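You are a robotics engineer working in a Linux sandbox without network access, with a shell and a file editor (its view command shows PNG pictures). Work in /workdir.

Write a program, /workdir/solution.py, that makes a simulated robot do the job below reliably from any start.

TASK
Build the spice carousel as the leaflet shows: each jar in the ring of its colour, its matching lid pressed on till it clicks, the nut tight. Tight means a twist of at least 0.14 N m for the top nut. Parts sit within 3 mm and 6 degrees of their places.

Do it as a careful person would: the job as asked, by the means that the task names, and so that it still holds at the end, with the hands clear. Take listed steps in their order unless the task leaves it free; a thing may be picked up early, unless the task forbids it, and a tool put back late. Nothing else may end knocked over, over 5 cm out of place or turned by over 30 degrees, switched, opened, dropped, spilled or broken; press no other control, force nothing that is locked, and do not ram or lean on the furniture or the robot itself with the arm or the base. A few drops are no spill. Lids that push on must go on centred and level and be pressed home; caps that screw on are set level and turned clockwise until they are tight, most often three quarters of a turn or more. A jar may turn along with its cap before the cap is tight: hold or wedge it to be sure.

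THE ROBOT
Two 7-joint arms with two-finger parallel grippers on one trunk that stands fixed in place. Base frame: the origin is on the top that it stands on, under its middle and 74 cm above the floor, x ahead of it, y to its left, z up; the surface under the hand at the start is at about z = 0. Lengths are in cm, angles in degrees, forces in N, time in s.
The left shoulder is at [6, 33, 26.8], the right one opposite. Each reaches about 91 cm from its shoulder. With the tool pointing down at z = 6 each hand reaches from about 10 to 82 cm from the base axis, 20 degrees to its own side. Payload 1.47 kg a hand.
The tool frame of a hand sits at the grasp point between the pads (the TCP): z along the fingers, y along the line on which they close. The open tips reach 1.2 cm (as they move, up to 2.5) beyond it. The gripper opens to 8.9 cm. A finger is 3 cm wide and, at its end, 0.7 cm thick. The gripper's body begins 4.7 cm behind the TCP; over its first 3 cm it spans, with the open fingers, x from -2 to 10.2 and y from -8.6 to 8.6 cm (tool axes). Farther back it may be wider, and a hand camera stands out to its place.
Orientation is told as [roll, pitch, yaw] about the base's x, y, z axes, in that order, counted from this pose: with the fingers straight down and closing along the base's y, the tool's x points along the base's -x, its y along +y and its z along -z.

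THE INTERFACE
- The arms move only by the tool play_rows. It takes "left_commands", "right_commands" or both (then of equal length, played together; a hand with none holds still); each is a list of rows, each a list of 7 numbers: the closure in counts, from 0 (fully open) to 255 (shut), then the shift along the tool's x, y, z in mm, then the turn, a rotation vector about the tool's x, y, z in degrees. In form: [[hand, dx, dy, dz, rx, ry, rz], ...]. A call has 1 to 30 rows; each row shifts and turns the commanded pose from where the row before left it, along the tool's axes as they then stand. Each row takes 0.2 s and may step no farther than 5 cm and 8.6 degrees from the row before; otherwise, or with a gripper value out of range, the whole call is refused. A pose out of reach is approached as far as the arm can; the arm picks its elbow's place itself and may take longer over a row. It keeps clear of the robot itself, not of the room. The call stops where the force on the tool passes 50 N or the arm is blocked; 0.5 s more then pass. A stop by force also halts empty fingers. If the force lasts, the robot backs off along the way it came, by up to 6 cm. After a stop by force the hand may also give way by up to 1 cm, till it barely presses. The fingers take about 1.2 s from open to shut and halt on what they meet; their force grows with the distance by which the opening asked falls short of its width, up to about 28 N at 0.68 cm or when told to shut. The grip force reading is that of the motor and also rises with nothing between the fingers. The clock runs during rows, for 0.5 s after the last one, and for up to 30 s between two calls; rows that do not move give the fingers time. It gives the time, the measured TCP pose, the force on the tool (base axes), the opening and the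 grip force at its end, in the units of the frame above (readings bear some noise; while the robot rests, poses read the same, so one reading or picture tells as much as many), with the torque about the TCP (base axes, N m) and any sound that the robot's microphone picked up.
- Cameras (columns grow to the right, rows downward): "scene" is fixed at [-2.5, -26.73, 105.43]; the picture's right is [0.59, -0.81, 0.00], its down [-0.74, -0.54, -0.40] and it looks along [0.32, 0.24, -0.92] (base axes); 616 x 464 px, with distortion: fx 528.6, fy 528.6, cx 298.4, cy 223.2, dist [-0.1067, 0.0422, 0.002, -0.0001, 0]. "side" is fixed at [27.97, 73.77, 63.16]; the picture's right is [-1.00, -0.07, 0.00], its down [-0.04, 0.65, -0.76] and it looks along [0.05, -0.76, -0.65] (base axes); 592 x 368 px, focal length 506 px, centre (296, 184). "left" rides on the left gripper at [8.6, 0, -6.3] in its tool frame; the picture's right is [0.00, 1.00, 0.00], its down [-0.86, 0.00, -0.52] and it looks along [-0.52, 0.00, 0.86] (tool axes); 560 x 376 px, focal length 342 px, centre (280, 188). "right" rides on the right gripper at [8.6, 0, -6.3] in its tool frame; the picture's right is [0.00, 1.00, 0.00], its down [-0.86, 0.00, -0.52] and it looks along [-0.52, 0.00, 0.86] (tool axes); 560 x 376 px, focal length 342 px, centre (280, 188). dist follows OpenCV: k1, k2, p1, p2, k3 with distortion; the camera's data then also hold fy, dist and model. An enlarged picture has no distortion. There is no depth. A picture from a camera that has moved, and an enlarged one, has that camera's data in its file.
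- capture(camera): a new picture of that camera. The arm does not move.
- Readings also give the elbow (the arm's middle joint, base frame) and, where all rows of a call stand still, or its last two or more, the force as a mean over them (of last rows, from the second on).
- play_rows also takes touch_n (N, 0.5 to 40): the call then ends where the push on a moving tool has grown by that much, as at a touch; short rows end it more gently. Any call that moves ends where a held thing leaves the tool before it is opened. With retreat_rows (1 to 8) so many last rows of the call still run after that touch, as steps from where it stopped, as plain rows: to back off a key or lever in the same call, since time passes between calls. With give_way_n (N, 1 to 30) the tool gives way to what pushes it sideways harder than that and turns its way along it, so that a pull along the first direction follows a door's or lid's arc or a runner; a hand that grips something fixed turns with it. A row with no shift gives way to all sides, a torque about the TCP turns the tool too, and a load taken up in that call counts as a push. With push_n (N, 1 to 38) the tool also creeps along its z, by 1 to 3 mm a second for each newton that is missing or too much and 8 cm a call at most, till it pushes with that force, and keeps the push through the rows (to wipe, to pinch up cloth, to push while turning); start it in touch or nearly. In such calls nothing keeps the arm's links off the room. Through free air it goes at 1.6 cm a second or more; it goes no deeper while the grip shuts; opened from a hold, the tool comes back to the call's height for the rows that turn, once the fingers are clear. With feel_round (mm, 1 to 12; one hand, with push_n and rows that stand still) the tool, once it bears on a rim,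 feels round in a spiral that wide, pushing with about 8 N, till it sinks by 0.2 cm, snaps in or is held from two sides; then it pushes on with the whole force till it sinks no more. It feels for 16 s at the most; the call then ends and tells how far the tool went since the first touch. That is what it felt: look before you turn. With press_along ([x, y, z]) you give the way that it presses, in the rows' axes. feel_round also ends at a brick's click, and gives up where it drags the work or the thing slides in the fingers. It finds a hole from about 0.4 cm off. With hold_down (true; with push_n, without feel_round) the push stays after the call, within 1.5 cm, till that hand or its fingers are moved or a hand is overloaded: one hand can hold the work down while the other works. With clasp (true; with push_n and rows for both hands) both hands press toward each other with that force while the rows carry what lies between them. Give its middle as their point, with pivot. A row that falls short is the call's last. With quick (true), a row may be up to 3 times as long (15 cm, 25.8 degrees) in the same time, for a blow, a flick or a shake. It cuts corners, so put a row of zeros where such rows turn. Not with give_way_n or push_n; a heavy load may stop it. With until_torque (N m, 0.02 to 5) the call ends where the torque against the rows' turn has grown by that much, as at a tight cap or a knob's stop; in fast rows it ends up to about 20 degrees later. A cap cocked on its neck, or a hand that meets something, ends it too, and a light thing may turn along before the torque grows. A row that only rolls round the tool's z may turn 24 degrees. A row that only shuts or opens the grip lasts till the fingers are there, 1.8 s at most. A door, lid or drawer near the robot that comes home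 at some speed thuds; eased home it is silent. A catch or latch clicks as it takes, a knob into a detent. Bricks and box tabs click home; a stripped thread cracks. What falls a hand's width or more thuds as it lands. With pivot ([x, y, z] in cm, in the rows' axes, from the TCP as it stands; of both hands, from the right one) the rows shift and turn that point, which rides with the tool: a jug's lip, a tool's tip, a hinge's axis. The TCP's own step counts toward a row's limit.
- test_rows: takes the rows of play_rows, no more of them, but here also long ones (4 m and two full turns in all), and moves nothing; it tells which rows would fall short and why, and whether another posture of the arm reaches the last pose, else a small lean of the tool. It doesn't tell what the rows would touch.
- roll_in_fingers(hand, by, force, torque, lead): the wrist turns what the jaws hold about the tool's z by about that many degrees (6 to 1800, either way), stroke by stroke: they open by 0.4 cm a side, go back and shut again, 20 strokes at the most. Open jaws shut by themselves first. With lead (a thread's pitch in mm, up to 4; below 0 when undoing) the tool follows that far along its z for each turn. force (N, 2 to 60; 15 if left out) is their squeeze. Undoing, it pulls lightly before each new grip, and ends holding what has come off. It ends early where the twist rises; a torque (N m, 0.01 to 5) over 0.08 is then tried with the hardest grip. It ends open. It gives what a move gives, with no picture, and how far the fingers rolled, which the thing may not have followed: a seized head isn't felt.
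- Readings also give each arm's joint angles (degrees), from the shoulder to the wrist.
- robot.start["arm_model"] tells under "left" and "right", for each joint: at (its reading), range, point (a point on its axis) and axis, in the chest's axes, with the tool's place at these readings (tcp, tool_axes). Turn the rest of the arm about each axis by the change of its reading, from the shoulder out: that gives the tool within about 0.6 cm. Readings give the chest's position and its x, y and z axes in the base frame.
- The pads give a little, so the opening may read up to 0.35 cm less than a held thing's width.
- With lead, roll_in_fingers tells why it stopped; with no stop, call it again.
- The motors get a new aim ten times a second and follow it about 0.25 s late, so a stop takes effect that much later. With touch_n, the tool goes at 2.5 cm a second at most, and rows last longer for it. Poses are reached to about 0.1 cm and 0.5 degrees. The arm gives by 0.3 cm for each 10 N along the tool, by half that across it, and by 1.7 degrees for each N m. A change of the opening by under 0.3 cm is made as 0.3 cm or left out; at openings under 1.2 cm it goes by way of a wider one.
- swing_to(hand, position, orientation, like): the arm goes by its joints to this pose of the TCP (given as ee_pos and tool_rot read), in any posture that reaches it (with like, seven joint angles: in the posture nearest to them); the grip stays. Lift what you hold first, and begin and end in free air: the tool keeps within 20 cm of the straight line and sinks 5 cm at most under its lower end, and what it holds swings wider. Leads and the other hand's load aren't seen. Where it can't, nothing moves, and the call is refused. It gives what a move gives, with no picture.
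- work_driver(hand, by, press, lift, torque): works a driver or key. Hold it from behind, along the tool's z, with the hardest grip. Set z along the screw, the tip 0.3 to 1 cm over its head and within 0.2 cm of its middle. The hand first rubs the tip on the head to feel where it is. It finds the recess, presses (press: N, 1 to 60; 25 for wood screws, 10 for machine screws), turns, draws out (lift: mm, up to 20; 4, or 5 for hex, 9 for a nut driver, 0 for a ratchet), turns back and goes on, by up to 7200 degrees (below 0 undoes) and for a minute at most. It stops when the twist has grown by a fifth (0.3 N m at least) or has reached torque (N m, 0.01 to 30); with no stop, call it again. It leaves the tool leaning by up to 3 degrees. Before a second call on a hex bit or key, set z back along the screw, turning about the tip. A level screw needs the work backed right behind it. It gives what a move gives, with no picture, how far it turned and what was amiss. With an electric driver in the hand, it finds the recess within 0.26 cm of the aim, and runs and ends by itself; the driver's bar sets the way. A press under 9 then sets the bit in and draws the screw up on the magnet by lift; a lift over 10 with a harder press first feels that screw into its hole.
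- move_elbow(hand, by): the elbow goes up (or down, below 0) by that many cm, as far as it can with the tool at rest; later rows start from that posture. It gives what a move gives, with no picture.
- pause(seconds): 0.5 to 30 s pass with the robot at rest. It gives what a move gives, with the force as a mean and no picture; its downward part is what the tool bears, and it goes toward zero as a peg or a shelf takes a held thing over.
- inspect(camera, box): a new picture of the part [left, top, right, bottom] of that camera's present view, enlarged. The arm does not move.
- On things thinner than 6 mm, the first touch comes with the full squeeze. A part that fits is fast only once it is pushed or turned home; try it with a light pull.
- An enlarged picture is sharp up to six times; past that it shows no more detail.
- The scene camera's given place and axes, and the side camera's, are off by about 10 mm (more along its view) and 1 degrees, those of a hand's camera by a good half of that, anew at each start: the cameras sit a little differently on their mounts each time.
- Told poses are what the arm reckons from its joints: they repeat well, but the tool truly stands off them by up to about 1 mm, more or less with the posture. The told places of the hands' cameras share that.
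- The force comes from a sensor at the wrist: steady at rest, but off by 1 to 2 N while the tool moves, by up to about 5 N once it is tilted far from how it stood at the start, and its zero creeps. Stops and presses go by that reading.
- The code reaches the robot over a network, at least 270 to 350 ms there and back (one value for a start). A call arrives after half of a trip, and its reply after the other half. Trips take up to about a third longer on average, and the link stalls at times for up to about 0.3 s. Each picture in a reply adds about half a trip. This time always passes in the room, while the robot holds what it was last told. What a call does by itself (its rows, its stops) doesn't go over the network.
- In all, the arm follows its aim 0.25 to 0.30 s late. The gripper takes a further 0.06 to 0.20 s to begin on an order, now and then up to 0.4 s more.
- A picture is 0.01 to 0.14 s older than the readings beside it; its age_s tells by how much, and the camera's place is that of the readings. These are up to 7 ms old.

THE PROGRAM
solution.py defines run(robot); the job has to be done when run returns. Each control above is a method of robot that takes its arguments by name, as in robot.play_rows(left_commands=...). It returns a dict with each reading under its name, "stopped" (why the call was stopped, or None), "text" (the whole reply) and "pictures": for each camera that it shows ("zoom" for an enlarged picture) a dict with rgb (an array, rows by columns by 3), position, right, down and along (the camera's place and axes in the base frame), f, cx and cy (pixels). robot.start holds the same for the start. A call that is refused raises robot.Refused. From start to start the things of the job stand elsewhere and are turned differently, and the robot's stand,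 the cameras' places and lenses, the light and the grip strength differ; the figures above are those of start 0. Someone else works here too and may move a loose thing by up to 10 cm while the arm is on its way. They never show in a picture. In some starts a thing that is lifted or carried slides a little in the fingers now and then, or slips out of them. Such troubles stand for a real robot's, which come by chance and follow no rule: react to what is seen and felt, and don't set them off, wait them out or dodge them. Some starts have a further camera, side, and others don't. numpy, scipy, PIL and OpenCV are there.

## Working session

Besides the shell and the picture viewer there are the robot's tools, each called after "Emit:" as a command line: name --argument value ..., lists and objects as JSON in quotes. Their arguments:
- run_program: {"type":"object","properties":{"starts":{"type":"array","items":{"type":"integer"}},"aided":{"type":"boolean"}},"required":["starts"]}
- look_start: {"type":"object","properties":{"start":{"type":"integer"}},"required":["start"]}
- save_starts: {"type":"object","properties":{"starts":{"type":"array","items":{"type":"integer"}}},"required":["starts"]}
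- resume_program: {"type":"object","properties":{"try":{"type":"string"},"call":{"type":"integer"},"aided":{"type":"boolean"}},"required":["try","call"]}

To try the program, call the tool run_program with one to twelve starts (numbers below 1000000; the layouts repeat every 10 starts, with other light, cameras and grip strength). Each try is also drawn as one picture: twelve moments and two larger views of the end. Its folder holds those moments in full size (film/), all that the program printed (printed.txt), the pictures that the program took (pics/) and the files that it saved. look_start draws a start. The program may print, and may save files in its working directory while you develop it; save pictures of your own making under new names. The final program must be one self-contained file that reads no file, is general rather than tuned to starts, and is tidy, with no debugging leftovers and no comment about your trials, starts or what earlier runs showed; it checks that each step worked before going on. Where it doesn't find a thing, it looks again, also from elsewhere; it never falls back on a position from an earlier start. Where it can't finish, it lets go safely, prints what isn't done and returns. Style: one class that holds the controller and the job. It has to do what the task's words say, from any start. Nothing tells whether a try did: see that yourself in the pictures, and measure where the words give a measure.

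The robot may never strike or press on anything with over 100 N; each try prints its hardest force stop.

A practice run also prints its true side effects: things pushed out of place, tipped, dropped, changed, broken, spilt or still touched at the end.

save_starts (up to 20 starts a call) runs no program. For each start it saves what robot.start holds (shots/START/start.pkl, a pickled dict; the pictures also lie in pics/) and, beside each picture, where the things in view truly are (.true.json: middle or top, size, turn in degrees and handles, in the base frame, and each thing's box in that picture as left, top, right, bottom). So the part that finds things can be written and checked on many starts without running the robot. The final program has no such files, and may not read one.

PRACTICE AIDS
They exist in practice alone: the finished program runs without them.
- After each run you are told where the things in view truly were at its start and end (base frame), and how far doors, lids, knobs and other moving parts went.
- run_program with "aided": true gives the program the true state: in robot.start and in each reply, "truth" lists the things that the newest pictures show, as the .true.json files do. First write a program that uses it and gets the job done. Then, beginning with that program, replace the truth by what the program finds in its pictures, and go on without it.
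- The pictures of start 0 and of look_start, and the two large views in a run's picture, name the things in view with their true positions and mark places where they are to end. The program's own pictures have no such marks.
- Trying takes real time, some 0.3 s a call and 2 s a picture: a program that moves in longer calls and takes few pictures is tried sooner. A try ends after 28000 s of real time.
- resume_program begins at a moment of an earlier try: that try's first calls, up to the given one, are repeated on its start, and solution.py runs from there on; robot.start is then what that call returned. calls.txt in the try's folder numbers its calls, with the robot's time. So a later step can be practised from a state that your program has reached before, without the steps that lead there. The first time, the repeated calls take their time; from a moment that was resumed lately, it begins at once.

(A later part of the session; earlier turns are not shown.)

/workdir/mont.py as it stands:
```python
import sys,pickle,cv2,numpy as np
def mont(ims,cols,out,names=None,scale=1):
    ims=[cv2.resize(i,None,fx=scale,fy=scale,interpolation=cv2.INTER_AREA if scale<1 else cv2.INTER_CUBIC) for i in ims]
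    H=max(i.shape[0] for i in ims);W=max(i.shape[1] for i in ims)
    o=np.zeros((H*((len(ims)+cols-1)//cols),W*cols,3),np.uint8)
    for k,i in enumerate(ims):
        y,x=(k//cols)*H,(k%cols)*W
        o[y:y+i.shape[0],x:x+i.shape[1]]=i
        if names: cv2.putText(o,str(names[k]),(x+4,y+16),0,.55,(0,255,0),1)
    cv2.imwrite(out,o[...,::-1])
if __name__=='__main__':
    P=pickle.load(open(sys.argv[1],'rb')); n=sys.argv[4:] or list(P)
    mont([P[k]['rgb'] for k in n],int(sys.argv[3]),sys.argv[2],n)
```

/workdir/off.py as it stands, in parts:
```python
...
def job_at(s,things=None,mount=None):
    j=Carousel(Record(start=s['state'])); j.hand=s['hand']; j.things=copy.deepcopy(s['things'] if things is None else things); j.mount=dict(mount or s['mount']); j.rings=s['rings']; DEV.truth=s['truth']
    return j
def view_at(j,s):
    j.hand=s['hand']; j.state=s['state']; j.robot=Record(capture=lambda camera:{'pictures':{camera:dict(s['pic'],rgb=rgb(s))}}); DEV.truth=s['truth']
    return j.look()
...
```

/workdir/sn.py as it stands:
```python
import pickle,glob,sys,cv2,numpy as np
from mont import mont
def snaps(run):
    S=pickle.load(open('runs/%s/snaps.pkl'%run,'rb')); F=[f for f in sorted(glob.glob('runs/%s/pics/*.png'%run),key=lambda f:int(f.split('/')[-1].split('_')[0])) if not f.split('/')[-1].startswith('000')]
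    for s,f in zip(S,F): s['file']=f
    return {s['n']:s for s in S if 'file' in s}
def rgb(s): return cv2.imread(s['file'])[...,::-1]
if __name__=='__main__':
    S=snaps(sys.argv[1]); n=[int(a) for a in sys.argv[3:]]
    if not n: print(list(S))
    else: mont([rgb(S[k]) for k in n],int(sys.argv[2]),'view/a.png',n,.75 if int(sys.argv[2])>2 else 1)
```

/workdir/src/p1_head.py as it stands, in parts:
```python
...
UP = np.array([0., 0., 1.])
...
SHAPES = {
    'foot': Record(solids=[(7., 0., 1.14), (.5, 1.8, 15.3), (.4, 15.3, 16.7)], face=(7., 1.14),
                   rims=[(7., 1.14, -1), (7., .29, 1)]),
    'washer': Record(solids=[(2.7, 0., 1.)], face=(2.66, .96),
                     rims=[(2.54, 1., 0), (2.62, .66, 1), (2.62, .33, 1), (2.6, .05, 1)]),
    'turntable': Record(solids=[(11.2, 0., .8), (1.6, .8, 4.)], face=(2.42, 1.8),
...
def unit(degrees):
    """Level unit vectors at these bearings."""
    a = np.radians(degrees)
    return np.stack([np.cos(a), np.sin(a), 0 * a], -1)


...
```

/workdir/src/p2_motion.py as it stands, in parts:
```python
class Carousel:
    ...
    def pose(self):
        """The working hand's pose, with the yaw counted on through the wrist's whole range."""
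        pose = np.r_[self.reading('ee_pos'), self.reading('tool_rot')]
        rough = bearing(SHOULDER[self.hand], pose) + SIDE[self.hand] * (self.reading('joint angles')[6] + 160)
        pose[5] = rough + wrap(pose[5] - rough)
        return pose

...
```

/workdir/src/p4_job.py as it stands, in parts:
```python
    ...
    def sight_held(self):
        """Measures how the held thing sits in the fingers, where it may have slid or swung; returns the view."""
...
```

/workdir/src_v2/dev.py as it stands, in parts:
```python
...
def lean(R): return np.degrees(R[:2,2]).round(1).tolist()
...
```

View /workdir/view/a.png

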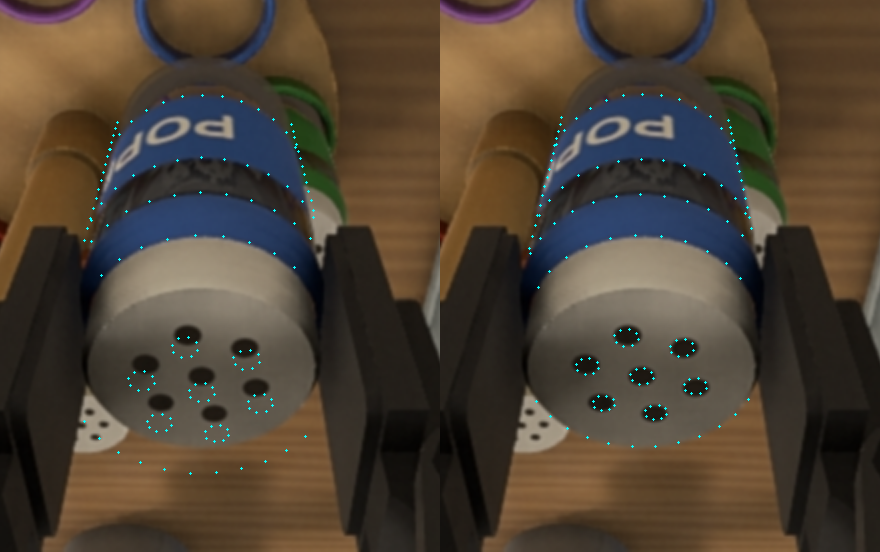

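```bash
cd /workdir; cat > t19.py <<'EOF'
from off import *
import glob,sys,os
note=lambda *a:None
def cases(kind,runs,most=3):
    C=[]
    for run in runs:
        S=snaps(run); prev=None; c=[]
        for n,s in S.items():
            h=[t for t in s['things'].values() if t.state=='held']; name=h[0].name if h else None
            if h and name!=prev and h[0].kind==kind and name in s['truth']: c.append((run,n,s,name))
            prev=name
        k=int(run[-2:])%3
        C+=c[k::3][:most] if len(c)>3 else c
    return C
def test(C,slides=(0,),label=''):
    for sl in slides:
        E=[]
        for run,n,s,name in C:
            j=job_at(s); v=view_at(j,s); t=j.held=j.things[name]; T=np.array(s['truth'][name]['centre']); h=(SHAPES[t.kind].solids[-1][2] if t.kind!='nut' else 3.5)
            t.pos=t.pos+sl*UP; j.look=lambda:v; j.sight_held(); e=t.pos+t.rot[:,2]*h/2-T; a=unit(v.pose[5])
            E.append((e@a,e@np.cross(UP,a),e[2],t.match,np.hypot(*lean(t.rot))))
        E=np.array(E); print(label,'slide',sl,len(E),'mean',E.mean(0).round(2),'sd',E.std(0).round(2),'bad z',(abs(E[:,2])>.3).sum(),'max',abs(E[:,2]).max().round(2),'minmatch %.2f'%E[:,3].min())
R18=[r[5:] for r in sorted(glob.glob('runs/018_start*')) if not r.endswith('37')]; R17=['017_start%d'%k for k in (20,22,23,24,25,27,28)]
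if __name__=='__main__':
    A=cases('jar',R18); B=cases('jar',R17,2)
    base=list(SHAPES['jar'].rims); so=list(SHAPES['jar'].solids)
    test(A,(0,),'now'); test(B,(0,),'now17')
    for r in (2.19,2.23):
        SHAPES['jar'].rims=base[:3]+[(r,5.,1),(r,2.26,1)]; SHAPES['jar'].solids=[(2.15,0,2.26),(r,2.26,5.),(2.15,5,6.1)]+so[1:]
        test(A,(0,),r); test(B,(0,),r)
    SHAPES['jar'].solids=so; SHAPES['jar'].rims=base+[(2.1,0.05,1)]; test(A,(0,),'bottom'); test(B,(0,),'bottom')
    SHAPES['jar'].rims=[(1.86,7.94,-1),(1.8,8.03,1)]+base[1:]; test(A,(0,),'neartop'); test(B,(0,),'neartop')
EOF
time python3 t19.py
```

```text
  held red jar m 0.97 off [ 0.01 -0.07  6.65] d [-0.02 -0.07 -0.26] lean [1.0, 1.1] op 4.28 err [0.06, 0.1, 0.16] tilt 0
  held green jar m 0.98 off [-0.18  0.11  6.95] d [-0.12  0.11  0.03] lean [2.2, -0.1] op 4.2 err [0.08, -0.1, 0.38] tilt 0
  held black jar m 0.83 off [-0.18  0.14  6.7 ] d [-0.1   0.14 -0.2 ] lean [0.4, -1.2] op 4.28 err [-0.03, -0.17, 0.22] tilt 0
  held yellow jar m 0.99 off [-0.03  0.04  6.95] d [-0.07  0.04  0.01] lean [0.0, 0.3] op 4.26 err [0.06, -0.08, 0.04] tilt 0
  held purple jar m 0.99 off [-0.1   0.01  6.92] d [-0.05  0.01  0.04] lean [-0.5, -0.1] op 4.26 err [-0.0, -0.09, 0.01] tilt 0
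  held white jar m 0.95 off [ 0.07 -0.05  6.61] d [ 0.05 -0.05 -0.27] lean [1.3, 1.0] op 4.25 err [0.12, 0.14, 0.29] tilt 0
  held yellow jar m 0.95 off [ 0.09 -0.02  6.68] d [ 0.1  -0.02 -0.26] lean [0.8, -1.1] op 4.28 err [0.14, -0.07, 0.25] tilt 0
  held blue jar m 0.99 off [ 0.06 -0.02  6.89] d [-0.02 -0.02 -0.04] lean [0.0, -0.4] op 4.28 err [0.19, 0.09, -0.05] tilt 0
  held orange jar m 0.98 off [0.09 0.04 6.76] d [ 0.03  0.04 -0.27] lean [-0.3, -1.0] op 4.28 err [-0.1, -0.15, 0.22] tilt 0
  held blue jar m 0.98 off [ 0.05 -0.05  6.63] d [ 0.11 -0.05 -0.3 ] lean [1.1, 1.0] op 4.24 err [0.08, 0.09, 0.31] tilt 0
  held white jar m 0.98 off [ 0.05 -0.01  6.81] d [ 0.03 -0.01 -0.22] lean [-0.4, -1.1] op 4.24 err [-0.05, -0.26, 0.27] tilt 0
  held yellow jar m 0.97 off [0.07 0.02 6.66] d [ 0.02  0.02 -0.19] lean [0.3, -1.5] op 4.24 err [0.07, -0.05, 0.21] tilt 0
  held purple jar m 0.93 off [0.01 0.07 6.77] d [ 0.02  0.07 -0.17] lean [-0.9, -1.2] op 4.2 err [-0.04, 0.03, 0.22] tilt 0
  held red jar m 0.96 off [-0.   -0.    6.79] d [ 0.11 -0.   -0.07] lean [0.6, -0.5] op 4.24 err [-0.04, -0.15, 0.07] tilt 0
  held green jar m 0.97 off [-0.01 -0.01  6.69] d [ 0.03 -0.01 -0.16] lean [0.4, -0.1] op 4.29 err [-0.03, -0.04, 0.08] tilt 0
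  held black jar m 0.88 off [0.07 0.03 6.94] d [0.07 0.03 0.03] lean [0.3, -0.4] op 4.29 err [-0.01, -0.1, 0.02] tilt 0
  held orange jar m 1.00 off [0.02 0.03 6.65] d [ 0.08  0.03 -0.31] lean [0.3, -1.0] op 4.29 err [-0.13, -0.12, 0.23] tilt 0
  held blue jar m 0.99 off [ 0.09 -0.15  6.72] d [ 0.08 -0.15 -0.15] lean [0.0, 1.0] op 4.23 err [-0.0, 0.18, 0.23] tilt 1
  held white jar m 0.97 off [ 0.05 -0.02  6.68] d [ 0.11 -0.02 -0.28] lean [-0.5, -1.6] op 4.23 err [-0.12, -0.17, 0.25] tilt 0
  held yellow jar m 0.98 off [0.14 0.13 6.46] d [ 0.01  0.13 -0.34] lean [0.8, -1.3] op 4.24 err [0.09, -0.09, 0.23] tilt 0
  held purple jar m 1.00 off [0.1  0.   6.66] d [ 0.17  0.   -0.26] lean [-0.2, -1.1] op 4.24 err [-0.07, -0.12, 0.23] tilt 0
  held red jar m 0.93 off [-0.09  0.    6.98] d [-0.1   0.    0.01] lean [0.2, -0.3] op 4.28 err [-0.07, -0.12, 0.01] tilt 0
  held green jar m 1.00 off [0.08 0.04 6.49] d [ 0.08  0.04 -0.33] lean [1.3, 0.2] op 4.28 err [0.2, -0.11, 0.21] tilt 0
  held black jar m 0.84 off [ 0.07 -0.07  6.73] d [ 0.04 -0.07 -0.15] lean [0.8, -0.7] op 4.28 err [0.08, -0.18, 0.11] tilt 0
  held yellow jar m 0.97 off [-0.03  0.08  6.58] d [-0.03  0.08 -0.29] lean [0.6, -0.9] op 4.28 err [-0.01, -0.1, 0.22] tilt 0
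  held purple jar m 0.94 off [0.18 0.1  6.75] d [ 0.1  0.1 -0.2] lean [-0.2, -1.1] op 4.24 err [-0.06, -0.09, 0.21] tilt 0
  held red jar m 0.97 off [0.06 0.05 6.52] d [ 0.05  0.05 -0.28] lean [1.2, -0.8] op 4.23 err [-0.06, -0.08, 0.28] tilt 0
  held green jar m 0.98 off [0.05 0.03 6.85] d [ 0.04  0.03 -0.03] lean [0.3, -0.3] op 4.23 err [0.11, -0.09, -0.04] tilt 0
  held black jar m 0.94 off [-0.04 -0.07  7.11] d [ 0.01 -0.07  0.15] lean [-0.3, -0.4] op 4.2 err [0.1, -0.04, 0.02] tilt 0
now slide 0 29 mean [-0.1   0.02  0.17  0.96  1.08] sd [0.09 0.06 0.11 0.04 0.48] bad z 2 max 0.38 minmatch 0.83
  held yellow jar m 0.95 off [-0.08  0.07  7.86] d [-0.    0.07 -0.07] lean [-0.1, -0.3] op 4.25 err [-0.08, -0.01, -0.09] tilt 0
  held blue jar m 0.96 off [ 0.06 -0.15  7.72] d [ 0.09 -0.15 -0.09] lean [0.1, 0.2] op 4.25 err [-0.04, 0.06, -0.06] tilt 0
  held red jar m 0.96 off [0.04 0.11 7.79] d [ 0.03  0.11 -0.05] lean [-0.1, -0.1] op 4.28 err [-0.04, -0.22, 0.35] tilt 0
  held green jar m 0.95 off [-0.15  0.12  7.63] d [-0.03  0.12 -0.23] lean [0.5, -1.0] op 4.21 err [0.12, -0.28, 0.57] tilt 1
  held yellow jar m 0.95 off [ 0.1  -0.08  7.82] d [ 0.14 -0.08 -0.09] lean [-0.1, 0.1] op 4.24 err [0.08, 0.05, 0.09] tilt 0
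  held purple jar m 0.93 off [-0.13 -0.15  7.88] d [-0.15 -0.15  0.11] lean [0.7, -0.1] op 4.2 err [0.18, 0.01, -0.02] tilt 0
  held red jar m 0.98 off [-0.08  0.08  7.88] d [-0.01  0.08  0.03] lean [-0.2, 0.2] op 4.28 err [-0.16, -0.08, -0.01] tilt 0
  held green jar m 0.92 off [ 0.01 -0.06  7.9 ] d [-0.04 -0.06  0.01] lean [0.1, 0.2] op 4.25 err [0.1, 0.01, -0.03] tilt 0
  held orange jar m 0.95 off [ 0.02 -0.1   7.83] d [-0.   -0.1   0.01] lean [-0.0, -0.1] op 4.29 err [0.05, -0.13, 0.11] tilt 0
  held blue jar m 0.95 off [-0.02  0.02  7.8 ] d [-0.01  0.02 -0.07] lean [0.1, -0.2] op 4.24 err [0.03, -0.14, 0.09] tilt 0
  held red jar m 0.96 off [-0.04  0.02  7.83] d [ 0.07  0.02 -0.02] lean [0.3, -0.1] op 4.25 err [0.1, -0.04, 0.14] tilt 0
  held green jar m 0.93 off [-0.1  -0.15  7.81] d [-0.07 -0.15 -0.  ] lean [0.2, 0.4] op 4.25 err [0.01, 0.18, -0.06] tilt 0
  held orange jar m 0.93 off [ 0.22 -0.12  7.66] d [ 0.17 -0.12 -0.13] lean [0.3, -1.2] op 4.28 err [0.1, 0.0, 0.16] tilt 0
  held blue jar m 0.96 off [0.1  0.02 7.56] d [ 0.14  0.02 -0.2 ] lean [0.6, 0.2] op 4.24 err [0.12, 0.02, 0.23] tilt 0
now17 slide 0 14 mean [-0.04  0.01  0.11  0.95  0.44] sd [0.08 0.13 0.18 0.02 0.35] bad z 2 max 0.57 minmatch 0.92
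  held red jar m 0.95 off [-0.09 -0.08  6.73] d [-0.12 -0.08 -0.18] lean [1.1, 1.2] op 4.28 err [-0.02, 0.05, 0.08] tilt 0
  held green jar m 0.98 off [-0.28  0.12  7.02] d [-0.22  0.12  0.09] lean [2.3, -0.1] op 4.2 err [-0.01, -0.1, 0.31] tilt 0
  held black jar m 0.81 off [-0.3   0.14  6.82] d [-0.22  0.14 -0.08] lean [0.3, -1.1] op 4.28 err [-0.11, -0.06, 0.1] tilt 0
  held yellow jar m 0.97 off [-0.12  0.04  6.97] d [-0.16  0.04  0.04] lean [0.3, -0.1] op 4.26 err [0.02, -0.04, 0.02] tilt 0
  held purple jar m 1.00 off [-0.19  0.01  6.95] d [-0.13  0.01  0.06] lean [-0.5, -0.5] op 4.26 err [-0.0, -0.03, -0.01] tilt 0
  held white jar m 1.00 off [-0.05 -0.05  6.7 ] d [-0.06 -0.05 -0.18] lean [1.4, 1.1] op 4.25 err [0.03, 0.09, 0.2] tilt 0
  held yellow jar m 0.95 off [-0.   -0.01  6.74] d [ 0.01 -0.01 -0.19] lean [0.9, -1.3] op 4.28 err [0.09, -0.01, 0.18] tilt 0
  held blue jar m 1.00 off [-0.03 -0.02  6.92] d [-0.11 -0.02 -0.01] lean [-0.3, -0.7] op 4.28 err [0.24, 0.12, -0.07] tilt 0
  held orange jar m 0.98 off [-0.    0.04  6.8 ] d [-0.07  0.04 -0.24] lean [-0.3, -1.4] op 4.28 err [-0.09, -0.08, 0.18] tilt 0
  held blue jar m 0.98 off [-0.05 -0.04  6.68] d [ 0.01 -0.04 -0.25] lean [1.2, 1.2] op 4.24 err [0.02, 0.05, 0.26] tilt 0
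  held white jar m 0.98 off [-0.05 -0.01  6.85] d [-0.07 -0.01 -0.18] lean [-0.5, -1.5] op 4.24 err [-0.03, -0.19, 0.23] tilt 0
  held yellow jar m 1.00 off [-0.06  0.02  6.81] d [-0.11  0.02 -0.04] lean [0.2, -1.4] op 4.24 err [0.03, 0.08, 0.06] tilt 0
  held purple jar m 0.95 off [-0.11  0.06  6.86] d [-0.09  0.06 -0.08] lean [-1.0, -1.2] op 4.2 err [0.02, 0.12, 0.14] tilt 0
  held red jar m 0.93 off [-0.09  0.01  6.81] d [ 0.02  0.01 -0.04] lean [0.8, -1.0] op 4.24 err [-0.05, -0.1, 0.05] tilt 0
  held green jar m 1.00 off [-0.09 -0.01  6.71] d [-0.06 -0.01 -0.13] lean [0.7, -0.5] op 4.29 err [-0.07, 0.0, 0.05] tilt 0
  held black jar m 0.91 off [-0.02  0.03  6.96] d [-0.01  0.03  0.05] lean [0.3, -0.9] op 4.29 err [-0.0, -0.05, -0.0] tilt 0
  held orange jar m 0.98 off [-0.11  0.04  6.81] d [-0.04  0.04 -0.14] lean [0.1, -0.8] op 4.29 err [-0.13, 0.02, 0.06] tilt 0
  held blue jar m 0.97 off [-0.01 -0.14  6.77] d [-0.02 -0.14 -0.09] lean [0.2, 1.2] op 4.23 err [-0.07, 0.12, 0.17] tilt 1
  held white jar m 0.95 off [-0.08  0.    6.87] d [-0.02  0.   -0.09] lean [-0.3, -1.3] op 4.23 err [-0.11, -0.01, 0.06] tilt 0
  held yellow jar m 0.98 off [0.04 0.13 6.51] d [-0.09  0.13 -0.29] lean [0.9, -1.6] op 4.24 err [0.04, -0.03, 0.19] tilt 0
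  held purple jar m 1.00 off [-0.02  0.01  6.73] d [ 0.06  0.01 -0.19] lean [-0.2, -1.4] op 4.24 err [-0.05, -0.03, 0.16] tilt 0
  held red jar m 0.95 off [-0.18  0.    7.  ] d [-0.19  0.    0.03] lean [0.5, -0.0] op 4.28 err [-0.12, -0.16, -0.02] tilt 0
  held green jar m 0.98 off [-0.02  0.05  6.54] d [-0.02  0.05 -0.28] lean [1.6, 0.2] op 4.28 err [0.13, -0.11, 0.16] tilt 0
  held black jar m 0.89 off [-0.04 -0.07  6.79] d [-0.07 -0.07 -0.08] lean [0.8, -0.8] op 4.28 err [0.02, -0.1, 0.04] tilt 0
  held yellow jar m 0.97 off [-0.12  0.08  6.61] d [-0.12  0.08 -0.27] lean [0.9, -1.2] op 4.28 err [-0.05, -0.05, 0.2] tilt 0
  held purple jar m 0.98 off [0.08 0.1  6.81] d [-0.01  0.1  -0.14] lean [-0.2, -1.5] op 4.24 err [-0.05, -0.01, 0.16] tilt 0
  held red jar m 0.95 off [-0.05  0.05  6.62] d [-0.06  0.05 -0.18] lean [1.2, -0.9] op 4.23 err [-0.16, -0.03, 0.19] tilt 0
  held green jar m 1.00 off [-0.04  0.03  6.87] d [-0.05  0.03 -0.  ] lean [0.7, -0.3] op 4.23 err [0.05, -0.09, -0.07] tilt 0
  held black jar m 0.93 off [-0.1  -0.06  7.13] d [-0.06 -0.06  0.16] lean [0.0, -0.6] op 4.2 err [0.08, -0.01, -0.0] tilt 0
2.19 slide 0 29 mean [-0.01  0.03  0.11  0.96  1.27] sd [0.09 0.07 0.1  0.04 0.45] bad z 1 max 0.31 minmatch 0.81
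  held yellow jar m 0.95 off [-0.18  0.07  7.88] d [-0.1   0.07 -0.05] lean [0.0, -0.9] op 4.25 err [-0.1, 0.04, -0.11] tilt 0
  held blue jar m 0.99 off [-0.03 -0.14  7.74] d [ 0.   -0.14 -0.07] lean [0.5, 0.5] op 4.25 err [-0.08, 0.03, -0.08] tilt 0
  held red jar m 0.99 off [-0.05  0.11  7.81] d [-0.06  0.11 -0.03] lean [0.2, -0.5] op 4.28 err [-0.07, -0.17, 0.33] tilt 0
  held green jar m 0.93 off [-0.24  0.12  7.71] d [-0.13  0.12 -0.14] lean [0.7, -1.0] op 4.21 err [0.04, -0.25, 0.48] tilt 1
  held yellow jar m 0.99 off [ 0.01 -0.08  7.85] d [ 0.05 -0.08 -0.06] lean [0.3, -0.3] op 4.24 err [0.05, 0.1, 0.07] tilt 0
  held purple jar m 0.96 off [-0.2  -0.15  7.84] d [-0.22 -0.15  0.07] lean [0.7, -1.0] op 4.2 err [0.18, 0.03, 0.02] tilt 0
  held red jar m 0.96 off [-0.17  0.07  7.91] d [-0.1   0.07  0.06] lean [0.1, -0.1] op 4.28 err [-0.21, -0.05, -0.04] tilt 0
  held green jar m 0.94 off [-0.11 -0.07  7.94] d [-0.16 -0.07  0.05] lean [0.7, 0.2] op 4.25 err [0.02, 0.0, -0.07] tilt 0
  held orange jar m 0.93 off [-0.07 -0.07  7.83] d [-0.09 -0.07  0.02] lean [-0.1, -0.8] op 4.29 err [0.06, -0.09, 0.1] tilt 0
  held blue jar m 0.98 off [-0.11  0.03  7.83] d [-0.09  0.03 -0.04] lean [0.5, 0.2] op 4.24 err [-0.01, -0.17, 0.07] tilt 0
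  held red jar m 0.99 off [-0.13  0.03  7.86] d [-0.03  0.03  0.02] lean [0.7, 0.1] op 4.25 err [0.04, -0.07, 0.11] tilt 0
  held green jar m 0.93 off [-0.19 -0.16  7.83] d [-0.16 -0.16  0.02] lean [0.7, 0.4] op 4.25 err [-0.04, 0.18, -0.08] tilt 0
  held orange jar m 0.99 off [ 0.08 -0.1   7.87] d [ 0.02 -0.1   0.08] lean [0.4, -0.9] op 4.28 err [0.1, 0.17, -0.05] tilt 0
  held blue jar m 0.98 off [-0.03  0.02  7.71] d [ 0.01  0.02 -0.05] lean [0.6, 0.2] op 4.24 err [0.0, -0.04, 0.09] tilt 0
2.19 slide 0 14 mean [0.03 0.01 0.06 0.96 0.74] sd [0.08 0.13 0.16 0.02 0.28] bad z 2 max 0.48 minmatch 0.93
  held red jar m 0.98 off [-0.22 -0.07  6.88] d [-0.25 -0.07 -0.03] lean [0.8, 1.1] op 4.28 err [-0.14, -0.04, -0.06] tilt 0
  held green jar m 0.98 off [-0.39  0.12  7.08] d [-0.33  0.12  0.15] lean [2.5, -0.1] op 4.2 err [-0.12, -0.09, 0.25] tilt 0
  held black jar m 0.80 off [-0.39  0.13  7.1 ] d [-0.3   0.13  0.2 ] lean [-0.8, 0.3] op 4.28 err [-0.22, 0.11, -0.18] tilt 0
  held yellow jar m 0.95 off [-0.21  0.02  6.99] d [-0.25  0.02  0.06] lean [0.5, -0.5] op 4.26 err [-0.02, 0.01, -0.01] tilt 0
  held purple jar m 1.00 off [-0.28  0.02  6.98] d [-0.22  0.02  0.09] lean [-0.5, -0.8] op 4.26 err [-0.01, 0.04, -0.05] tilt 0
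  held white jar m 0.95 off [-0.2  -0.05  6.91] d [-0.21 -0.05  0.02] lean [1.0, 0.9] op 4.25 err [-0.13, 0.0, -0.0] tilt 0
  held yellow jar m 0.95 off [-0.14 -0.01  6.96] d [-0.13 -0.01  0.02] lean [0.6, -1.0] op 4.28 err [-0.02, 0.12, -0.03] tilt 0
  held blue jar m 1.00 off [-0.11 -0.02  6.94] d [-0.19 -0.02  0.01] lean [-0.5, -0.9] op 4.28 err [0.29, 0.15, -0.1] tilt 0
  held orange jar m 0.98 off [-0.11  0.04  6.86] d [-0.17  0.04 -0.18] lean [-0.3, -1.6] op 4.28 err [-0.08, 0.01, 0.12] tilt 0
  held blue jar m 0.97 off [-0.15 -0.04  6.72] d [-0.09 -0.04 -0.21] lean [1.4, 1.3] op 4.24 err [-0.04, -0.01, 0.21] tilt 0
  held white jar m 0.97 off [-0.15  0.01  6.91] d [-0.17  0.01 -0.12] lean [-0.4, -1.7] op 4.24 err [-0.01, -0.11, 0.17] tilt 0
  held yellow jar m 0.92 off [-0.19  0.01  7.  ] d [-0.24  0.01  0.15] lean [0.0, -1.0] op 4.24 err [-0.02, 0.23, -0.13] tilt 0
  held purple jar m 0.92 off [-0.27  0.05  7.12] d [-0.26  0.05  0.18] lean [-0.6, -0.5] op 4.2 err [0.14, 0.3, -0.13] tilt 0
  held red jar m 0.93 off [-0.16  0.02  6.82] d [-0.05  0.02 -0.03] lean [0.9, -1.4] op 4.24 err [-0.06, -0.05, 0.04] tilt 0
  held green jar m 1.00 off [-0.19 -0.01  6.75] d [-0.15 -0.01 -0.1 ] lean [0.9, -0.7] op 4.29 err [-0.11, 0.05, 0.02] tilt 0
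  held black jar m 0.92 off [-0.12  0.02  6.98] d [-0.11  0.02  0.08] lean [0.2, -1.4] op 4.29 err [0.01, 0.01, -0.03] tilt 0
  held orange jar m 0.94 off [-0.22  0.02  6.87] d [-0.15  0.02 -0.08] lean [-0.1, -1.0] op 4.29 err [-0.13, 0.11, -0.0] tilt 0
  held blue jar m 0.97 off [-0.11 -0.13  6.85] d [-0.12 -0.13 -0.01] lean [0.3, 1.2] op 4.23 err [-0.13, 0.05, 0.09] tilt 1
  held white jar m 0.97 off [-0.18  0.    6.93] d [-0.12  0.   -0.03] lean [-0.4, -1.5] op 4.23 err [-0.09, 0.07, -0.0] tilt 0
  held yellow jar m 0.98 off [-0.07  0.12  6.6 ] d [-0.2   0.12 -0.2 ] lean [0.9, -1.7] op 4.24 err [-0.02, 0.06, 0.1] tilt 0
  held purple jar m 1.00 off [-0.11  0.01  6.76] d [-0.04  0.01 -0.15] lean [-0.2, -1.7] op 4.24 err [-0.04, 0.05, 0.12] tilt 0
  held red jar m 0.93 off [-0.26 -0.    7.  ] d [-0.27 -0.    0.03] lean [0.9, 0.3] op 4.28 err [-0.15, -0.19, -0.02] tilt 0
  held green jar m 0.98 off [-0.13  0.05  6.6 ] d [-0.13  0.05 -0.22] lean [1.8, 0.2] op 4.28 err [0.03, -0.11, 0.09] tilt 0
  held black jar m 0.85 off [-0.21 -0.05  7.07] d [-0.24 -0.05  0.2 ] lean [0.3, -0.1] op 4.28 err [-0.13, 0.08, -0.24] tilt 0
  held yellow jar m 0.95 off [-0.24  0.08  6.71] d [-0.25  0.08 -0.16] lean [0.9, -1.1] op 4.28 err [-0.13, 0.05, 0.09] tilt 0
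  held purple jar m 0.97 off [-0.08  0.06  7.02] d [-0.16  0.06  0.07] lean [-0.6, -1.1] op 4.24 err [-0.03, 0.16, -0.05] tilt 0
  held red jar m 0.95 off [-0.17  0.05  6.75] d [-0.18  0.05 -0.05] lean [1.1, -0.7] op 4.23 err [-0.27, 0.04, 0.05] tilt 0
  held green jar m 0.98 off [-0.12  0.05  6.89] d [-0.13  0.05  0.02] lean [1.1, -0.2] op 4.23 err [-0.01, -0.09, -0.09] tilt 0
  held black jar m 0.93 off [-0.2  -0.06  7.16] d [-0.15 -0.06  0.19] lean [0.3, -0.9] op 4.2 err [0.04, 0.05, -0.03] tilt 0
2.23 slide 0 29 mean [0.1  0.03 0.01 0.95 1.3 ] sd [0.11 0.07 0.11 0.04 0.44] bad z 0 max 0.25 minmatch 0.80
  held yellow jar m 0.91 off [-0.25  0.06  7.89] d [-0.18  0.06 -0.04] lean [0.2, -1.3] op 4.25 err [-0.11, 0.08, -0.12] tilt 0
  held blue jar m 0.93 off [-0.12 -0.12  7.77] d [-0.09 -0.12 -0.03] lean [0.8, 0.7] op 4.25 err [-0.14, -0.0, -0.12] tilt 0
  held red jar m 0.93 off [-0.13  0.09  7.82] d [-0.14  0.09 -0.02] lean [0.4, -1.0] op 4.28 err [-0.09, -0.14, 0.32] tilt 0
  held green jar m 0.97 off [-0.39  0.13  7.96] d [-0.28  0.13  0.11] lean [0.2, -0.8] op 4.21 err [-0.13, -0.2, 0.23] tilt 1
  held yellow jar m 0.96 off [-0.08 -0.06  7.87] d [-0.04 -0.06 -0.04] lean [0.6, -0.6] op 4.24 err [0.02, 0.14, 0.05] tilt 0
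  held purple jar m 0.93 off [-0.3  -0.15  7.88] d [-0.32 -0.15  0.11] lean [0.7, -1.4] op 4.2 err [0.18, 0.1, -0.02] tilt 0
  held red jar m 0.99 off [-0.27  0.06  7.95] d [-0.2   0.06  0.1 ] lean [0.5, -0.4] op 4.28 err [-0.26, -0.0, -0.09] tilt 0
  held green jar m 0.92 off [-0.2  -0.07  7.95] d [-0.24 -0.07  0.06] lean [1.2, 0.4] op 4.25 err [-0.02, -0.01, -0.08] tilt 0
  held orange jar m 0.94 off [-0.17 -0.04  7.87] d [-0.18 -0.04  0.05] lean [-0.1, -1.2] op 4.29 err [0.07, -0.03, 0.07] tilt 0
  held blue jar m 0.96 off [-0.2   0.03  7.85] d [-0.19  0.03 -0.02] lean [0.9, 0.4] op 4.24 err [-0.06, -0.2, 0.04] tilt 0
  held red jar m 0.96 off [-0.22  0.02  7.89] d [-0.12  0.02  0.04] lean [1.1, 0.3] op 4.25 err [-0.01, -0.09, 0.09] tilt 0
  held green jar m 0.95 off [-0.28 -0.17  7.86] d [-0.25 -0.17  0.05] lean [1.2, 0.4] op 4.25 err [-0.11, 0.17, -0.12] tilt 0
  held orange jar m 0.91 off [ 0.01 -0.07  7.86] d [-0.05 -0.07  0.07] lean [0.6, -1.5] op 4.28 err [0.09, 0.2, -0.04] tilt 0
  held blue jar m 0.96 off [-0.16  0.02  7.86] d [-0.12  0.02  0.1 ] lean [0.4, 0.1] op 4.24 err [-0.12, -0.1, -0.07] tilt 0
2.23 slide 0 14 mean [0.1  0.02 0.01 0.94 1.09] sd [0.07 0.12 0.13 0.02 0.32] bad z 1 max 0.32 minmatch 0.91
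  held red jar m 0.99 off [ 0.03 -0.07  6.79] d [ 0.   -0.07 -0.12] lean [0.1, 0.5] op 4.28 err [0.01, 0.07, 0.02] tilt 0
  held green jar m 0.99 off [-0.15  0.11  7.09] d [-0.09  0.11  0.16] lean [1.0, -0.1] op 4.2 err [0.02, -0.09, 0.25] tilt 0
  held black jar m 0.85 off [-0.15  0.14  6.81] d [-0.06  0.14 -0.09] lean [-0.2, -0.3] op 4.28 err [-0.05, -0.14, 0.11] tilt 0
  held yellow jar m 0.96 off [0.   0.04 6.94] d [-0.04  0.04  0.01] lean [-0.2, 0.4] op 4.26 err [0.08, -0.09, 0.04] tilt 0
  held purple jar m 0.99 off [-0.07  0.01  6.92] d [-0.01  0.01  0.04] lean [-0.5, 0.1] op 4.26 err [0.0, -0.1, 0.01] tilt 0
  held white jar m 0.97 off [ 0.08 -0.05  6.74] d [ 0.07 -0.05 -0.14] lean [0.4, 0.6] op 4.25 err [0.07, 0.11, 0.17] tilt 0
  held yellow jar m 0.98 off [ 0.08 -0.01  6.9 ] d [ 0.09 -0.01 -0.03] lean [-0.1, -0.2] op 4.28 err [0.06, 0.01, 0.02] tilt 0
  held blue jar m 0.96 off [ 0.1  -0.02  6.89] d [ 0.02 -0.02 -0.04] lean [0.3, -0.2] op 4.28 err [0.18, 0.08, -0.05] tilt 0
  held orange jar m 0.99 off [0.12 0.04 6.89] d [ 0.05  0.04 -0.15] lean [-0.2, 0.0] op 4.28 err [-0.09, -0.1, 0.1] tilt 0
  held blue jar m 0.97 off [ 0.06 -0.04  6.78] d [ 0.12 -0.04 -0.14] lean [0.1, 0.3] op 4.24 err [0.03, 0.05, 0.15] tilt 0
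  held white jar m 0.99 off [ 0.07 -0.    6.93] d [ 0.05 -0.   -0.11] lean [-0.0, -0.2] op 4.24 err [-0.04, -0.22, 0.16] tilt 0
  held yellow jar m 0.95 off [0.08 0.02 6.78] d [ 0.03  0.02 -0.07] lean [0.0, -0.7] op 4.24 err [0.05, -0.0, 0.1] tilt 0
  held purple jar m 0.94 off [0.01 0.07 6.92] d [ 0.02  0.07 -0.02] lean [-0.3, -0.3] op 4.2 err [-0.0, 0.09, 0.08] tilt 0
  held red jar m 0.97 off [0.05 0.   6.77] d [ 0.16  0.   -0.08] lean [0.5, -0.2] op 4.24 err [-0.04, -0.18, 0.08] tilt 0
  held green jar m 0.96 off [ 0.04 -0.02  6.67] d [ 0.07 -0.02 -0.17] lean [0.2, 0.0] op 4.29 err [-0.01, -0.06, 0.09] tilt 0
  held black jar m 0.90 off [0.12 0.03 6.91] d [0.12 0.03 0.01] lean [0.4, -0.2] op 4.29 err [-0.01, -0.14, 0.04] tilt 0
  held orange jar m 1.00 off [0.02 0.03 6.8 ] d [ 0.08  0.03 -0.15] lean [0.2, 0.1] op 4.29 err [-0.14, -0.05, 0.07] tilt 0
  held blue jar m 0.93 off [ 0.1  -0.15  6.8 ] d [ 0.09 -0.15 -0.06] lean [-0.5, 0.5] op 4.23 err [-0.03, 0.15, 0.14] tilt 1
  held white jar m 0.95 off [ 0.05 -0.02  6.85] d [ 0.11 -0.02 -0.11] lean [-0.4, -0.4] op 4.23 err [-0.12, -0.08, 0.08] tilt 0
  held yellow jar m 0.99 off [0.15 0.13 6.61] d [ 0.03  0.13 -0.19] lean [0.0, -0.4] op 4.24 err [0.05, -0.04, 0.08] tilt 0
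  held purple jar m 0.99 off [0.11 0.   6.77] d [ 0.19  0.   -0.14] lean [-0.0, -0.2] op 4.24 err [-0.06, -0.07, 0.11] tilt 0
  held red jar m 0.97 off [-0.06 -0.    6.98] d [-0.07 -0.    0.01] lean [0.0, -0.5] op 4.28 err [-0.06, -0.12, 0.0] tilt 0
  held green jar m 0.99 off [0.09 0.04 6.62] d [ 0.09  0.04 -0.2 ] lean [0.3, 0.1] op 4.28 err [0.15, -0.11, 0.08] tilt 0
  held black jar m 0.89 off [ 0.1  -0.08  6.85] d [ 0.07 -0.08 -0.02] lean [0.0, 0.2] op 4.28 err [0.05, -0.14, -0.02] tilt 0
  held yellow jar m 0.96 off [-0.02  0.07  6.71] d [-0.02  0.07 -0.16] lean [-0.0, -0.1] op 4.28 err [-0.04, -0.05, 0.09] tilt 0
  held purple jar m 0.97 off [0.16 0.1  6.94] d [ 0.08  0.1  -0.  ] lean [-0.1, 0.1] op 4.24 err [-0.05, 0.01, 0.02] tilt 0
  held red jar m 0.99 off [0.07 0.04 6.69] d [ 0.06  0.04 -0.11] lean [0.1, -0.2] op 4.23 err [-0.13, -0.04, 0.11] tilt 0
  held green jar m 0.99 off [0.09 0.03 6.85] d [ 0.08  0.03 -0.03] lean [0.0, -0.3] op 4.23 err [0.13, -0.09, -0.04] tilt 0
  held black jar m 0.93 off [ 0.01 -0.07  7.1 ] d [ 0.06 -0.07  0.14] lean [-0.4, -0.2] op 4.2 err [0.11, -0.07, 0.03] tilt 0
bottom slide 0 29 mean [-0.06  0.02  0.07  0.96  0.4 ] sd [0.09 0.07 0.06 0.03 0.2 ] bad z 0 max 0.25 minmatch 0.85
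  held yellow jar m 0.96 off [-0.05  0.07  7.86] d [ 0.02  0.07 -0.08] lean [-0.2, -0.2] op 4.25 err [-0.07, -0.02, -0.08] tilt 0
  held blue jar m 0.96 off [ 0.07 -0.16  7.72] d [ 0.1  -0.16 -0.09] lean [0.0, 0.1] op 4.25 err [-0.03, 0.06, -0.06] tilt 0
  held red jar m 0.95 off [0.08 0.11 7.78] d [ 0.07  0.11 -0.07] lean [-0.3, 0.0] op 4.28 err [-0.02, -0.23, 0.37] tilt 0
  held green jar m 0.97 off [-0.19  0.11  7.92] d [-0.08  0.11  0.07] lean [-1.0, -0.6] op 4.21 err [-0.02, -0.23, 0.27] tilt 1
  held yellow jar m 0.97 off [ 0.14 -0.08  7.81] d [ 0.19 -0.08 -0.1 ] lean [-0.2, 0.4] op 4.24 err [0.09, 0.03, 0.11] tilt 0
  held purple jar m 0.94 off [-0.07 -0.15  7.83] d [-0.09 -0.15  0.05] lean [0.7, -0.1] op 4.2 err [0.18, -0.04, 0.04] tilt 0
  held red jar m 0.96 off [-0.06  0.08  7.88] d [0.01 0.08 0.03] lean [-0.4, 0.3] op 4.28 err [-0.16, -0.09, -0.01] tilt 0
  held green jar m 0.93 off [ 0.02 -0.06  7.92] d [-0.02 -0.06  0.03] lean [-0.2, 0.1] op 4.25 err [0.09, 0.01, -0.05] tilt 0
  held orange jar m 0.95 off [ 0.06 -0.11  7.82] d [ 0.04 -0.11  0.  ] lean [0.1, 0.2] op 4.29 err [0.04, -0.16, 0.12] tilt 0
  held blue jar m 0.95 off [0.01 0.02 7.79] d [ 0.02  0.02 -0.07] lean [-0.0, -0.3] op 4.24 err [0.05, -0.13, 0.1] tilt 0
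  held red jar m 0.96 off [-0.01  0.03  7.83] d [ 0.09  0.03 -0.02] lean [0.1, -0.2] op 4.25 err [0.11, -0.03, 0.15] tilt 0
  held green jar m 0.93 off [-0.1  -0.15  7.83] d [-0.07 -0.15  0.02] lean [-0.1, 0.5] op 4.25 err [-0.01, 0.18, -0.09] tilt 0
  held orange jar m 0.96 off [ 0.21 -0.11  7.85] d [ 0.15 -0.11  0.06] lean [0.4, -0.1] op 4.28 err [0.1, 0.1, -0.02] tilt 0
  held blue jar m 0.94 off [0.11 0.02 7.66] d [ 0.15  0.02 -0.1 ] lean [-0.0, -0.1] op 4.24 err [0.08, 0.0, 0.14] tilt 0
bottom slide 0 14 mean [-0.03  0.01  0.07  0.95  0.39] sd [0.07 0.13 0.13 0.01 0.27] bad z 1 max 0.37 minmatch 0.93
  held red jar m 0.97 off [-0.08 -0.07  6.82] d [-0.1  -0.07 -0.09] lean [0.5, 0.8] op 4.28 err [-0.05, 0.03, -0.01] tilt 0
  held green jar m 0.99 off [-0.27  0.11  7.14] d [-0.21  0.11  0.21] lean [1.5, -0.1] op 4.2 err [-0.07, -0.09, 0.19] tilt 0
  held black jar m 0.83 off [-0.18  0.14  6.7 ] d [-0.1   0.14 -0.2 ] lean [0.4, -1.2] op 4.28 err [-0.03, -0.17, 0.22] tilt 0
  held yellow jar m 0.99 off [-0.03  0.04  6.94] d [-0.07  0.04  0.01] lean [-0.0, 0.3] op 4.26 err [0.07, -0.08, 0.04] tilt 0
  held purple jar m 0.97 off [-0.09  0.01  6.91] d [-0.03  0.01  0.03] lean [-0.5, -0.1] op 4.26 err [-0.0, -0.1, 0.02] tilt 0
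  held white jar m 0.96 off [ 0.   -0.05  6.73] d [-0.01 -0.05 -0.16] lean [1.0, 0.9] op 4.25 err [0.04, 0.1, 0.18] tilt 0
  held yellow jar m 0.93 off [ 0.03 -0.01  6.88] d [ 0.04 -0.01 -0.05] lean [0.2, -0.4] op 4.28 err [0.06, 0.02, 0.04] tilt 0
  held blue jar m 0.99 off [ 0.08 -0.02  6.88] d [-0.   -0.02 -0.05] lean [0.1, -0.4] op 4.28 err [0.18, 0.08, -0.04] tilt 0
  held orange jar m 0.98 off [0.04 0.03 6.86] d [-0.02  0.03 -0.18] lean [-0.2, -0.7] op 4.28 err [-0.08, -0.08, 0.12] tilt 0
  held blue jar m 0.97 off [-0.01 -0.05  6.75] d [ 0.05 -0.05 -0.18] lean [0.7, 0.7] op 4.24 err [0.01, 0.04, 0.19] tilt 0
  held white jar m 0.99 off [-0.01 -0.01  6.92] d [-0.03 -0.01 -0.11] lean [-0.3, -0.8] op 4.24 err [-0.03, -0.18, 0.16] tilt 0
  held yellow jar m 0.97 off [0.01 0.02 6.78] d [-0.04  0.02 -0.07] lean [0.2, -1.2] op 4.24 err [0.04, 0.03, 0.1] tilt 0
  held purple jar m 0.94 off [-0.01  0.07  6.81] d [ 0.    0.07 -0.13] lean [-0.9, -1.1] op 4.2 err [-0.03, 0.05, 0.19] tilt 0
  held red jar m 0.94 off [ 0.   -0.    6.78] d [ 0.11 -0.   -0.07] lean [0.6, -0.4] op 4.24 err [-0.04, -0.15, 0.07] tilt 0
  held green jar m 0.98 off [-0.   -0.02  6.69] d [ 0.03 -0.02 -0.16] lean [0.3, -0.1] op 4.29 err [-0.03, -0.04, 0.08] tilt 0
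  held black jar m 0.88 off [0.06 0.03 6.94] d [0.07 0.03 0.04] lean [0.3, -0.4] op 4.29 err [-0.01, -0.1, 0.01] tilt 0
  held orange jar m 0.99 off [-0.02  0.04  6.74] d [ 0.04  0.04 -0.21] lean [0.2, -0.7] op 4.29 err [-0.14, -0.05, 0.13] tilt 0
  held blue jar m 0.99 off [ 0.08 -0.15  6.75] d [ 0.07 -0.15 -0.12] lean [0.0, 0.9] op 4.23 err [-0.02, 0.16, 0.2] tilt 1
  held white jar m 0.93 off [ 0.   -0.02  6.81] d [ 0.07 -0.02 -0.15] lean [-0.4, -1.1] op 4.23 err [-0.12, -0.08, 0.13] tilt 0
  held yellow jar m 0.99 off [0.08 0.13 6.58] d [-0.04  0.13 -0.22] lean [0.5, -1.0] op 4.24 err [0.04, -0.02, 0.12] tilt 0
  held purple jar m 0.96 off [0.07 0.   6.7 ] d [ 0.15  0.   -0.22] lean [-0.1, -1.0] op 4.24 err [-0.06, -0.09, 0.19] tilt 0
  held red jar m 0.92 off [-0.09  0.    6.98] d [-0.1   0.    0.01] lean [0.2, -0.3] op 4.28 err [-0.07, -0.12, 0.01] tilt 0
  held green jar m 0.99 off [0.03 0.04 6.6 ] d [ 0.02  0.04 -0.22] lean [1.0, 0.1] op 4.28 err [0.12, -0.11, 0.1] tilt 0
  held black jar m 0.86 off [ 0.03 -0.07  6.79] d [ 0.01 -0.07 -0.08] lean [0.6, -0.5] op 4.28 err [0.05, -0.14, 0.05] tilt 0
  held yellow jar m 0.94 off [-0.09  0.07  6.7 ] d [-0.09  0.07 -0.18] lean [0.4, -0.6] op 4.28 err [-0.06, -0.03, 0.11] tilt 0
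  held purple jar m 0.95 off [0.16 0.09 6.76] d [ 0.08  0.09 -0.19] lean [-0.3, -1.3] op 4.24 err [-0.05, -0.08, 0.21] tilt 0
  held red jar m 0.97 off [0.   0.04 6.65] d [-0.01  0.04 -0.15] lean [0.7, -0.6] op 4.23 err [-0.14, -0.03, 0.15] tilt 0
  held green jar m 0.98 off [0.07 0.03 6.84] d [ 0.06  0.03 -0.04] lean [0.2, -0.3] op 4.23 err [0.12, -0.09, -0.03] tilt 0
  held black jar m 0.93 off [-0.04 -0.07  7.11] d [ 0.01 -0.07  0.15] lean [-0.2, -0.4] op 4.2 err [0.09, -0.04, 0.01] tilt 0
neartop slide 0 29 mean [-0.05  0.02  0.1   0.95  0.84] sd [0.09 0.07 0.08 0.04 0.36] bad z 0 max 0.22 minmatch 0.83
  held yellow jar m 0.92 off [-0.1   0.08  7.88] d [-0.02  0.08 -0.06] lean [-0.1, -0.3] op 4.25 err [-0.09, 0.01, -0.11] tilt 0
  held blue jar m 0.97 off [ 0.08 -0.15  7.71] d [ 0.11 -0.15 -0.1 ] lean [0.0, 0.2] op 4.25 err [-0.02, 0.06, -0.05] tilt 0
  held red jar m 0.97 off [0.04 0.12 7.78] d [ 0.04  0.12 -0.06] lean [-0.1, -0.1] op 4.28 err [-0.03, -0.22, 0.36] tilt 0
  held green jar m 0.93 off [-0.2   0.12  7.77] d [-0.09  0.12 -0.09] lean [0.0, -0.9] op 4.21 err [0.04, -0.25, 0.43] tilt 1
  held yellow jar m 0.95 off [ 0.1  -0.08  7.82] d [ 0.14 -0.08 -0.09] lean [-0.0, 0.1] op 4.24 err [0.08, 0.05, 0.09] tilt 0
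  held purple jar m 0.93 off [-0.11 -0.15  7.85] d [-0.13 -0.15  0.07] lean [0.7, -0.2] op 4.2 err [0.18, -0.01, 0.01] tilt 0
  held red jar m 0.98 off [-0.07  0.08  7.87] d [0.   0.08 0.02] lean [-0.3, 0.2] op 4.28 err [-0.16, -0.09, -0.01] tilt 0
  held green jar m 0.93 off [-0.01 -0.06  7.93] d [-0.06 -0.06  0.04] lean [-0.0, 0.1] op 4.25 err [0.07, 0.01, -0.06] tilt 0
  held orange jar m 0.97 off [ 0.03 -0.1   7.81] d [ 0.01 -0.1  -0.  ] lean [-0.0, 0.0] op 4.29 err [0.04, -0.14, 0.12] tilt 0
  held blue jar m 0.97 off [-0.01  0.02  7.8 ] d [ 0.    0.02 -0.07] lean [0.1, -0.2] op 4.24 err [0.04, -0.14, 0.1] tilt 0
  held red jar m 0.96 off [-0.03  0.03  7.83] d [ 0.07  0.03 -0.02] lean [0.2, -0.2] op 4.25 err [0.1, -0.03, 0.15] tilt 0
  held green jar m 0.95 off [-0.07 -0.16  7.79] d [-0.04 -0.16 -0.02] lean [0.1, 0.3] op 4.25 err [0.03, 0.18, -0.04] tilt 0
  held orange jar m 0.92 off [ 0.2  -0.12  7.7 ] d [ 0.15 -0.12 -0.09] lean [0.3, -1.1] op 4.28 err [0.1, 0.03, 0.13] tilt 0
  held blue jar m 0.96 off [0.06 0.02 7.63] d [ 0.1   0.02 -0.13] lean [0.4, 0.2] op 4.24 err [0.08, -0.0, 0.16] tilt 0
neartop slide 0 14 mean [-0.03  0.01  0.09  0.95  0.38] sd [0.06 0.13 0.15 0.02 0.32] bad z 2 max 0.43 minmatch 0.92
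real	0m10.812s
user	0m11.001s
sys	0m0.153s
```

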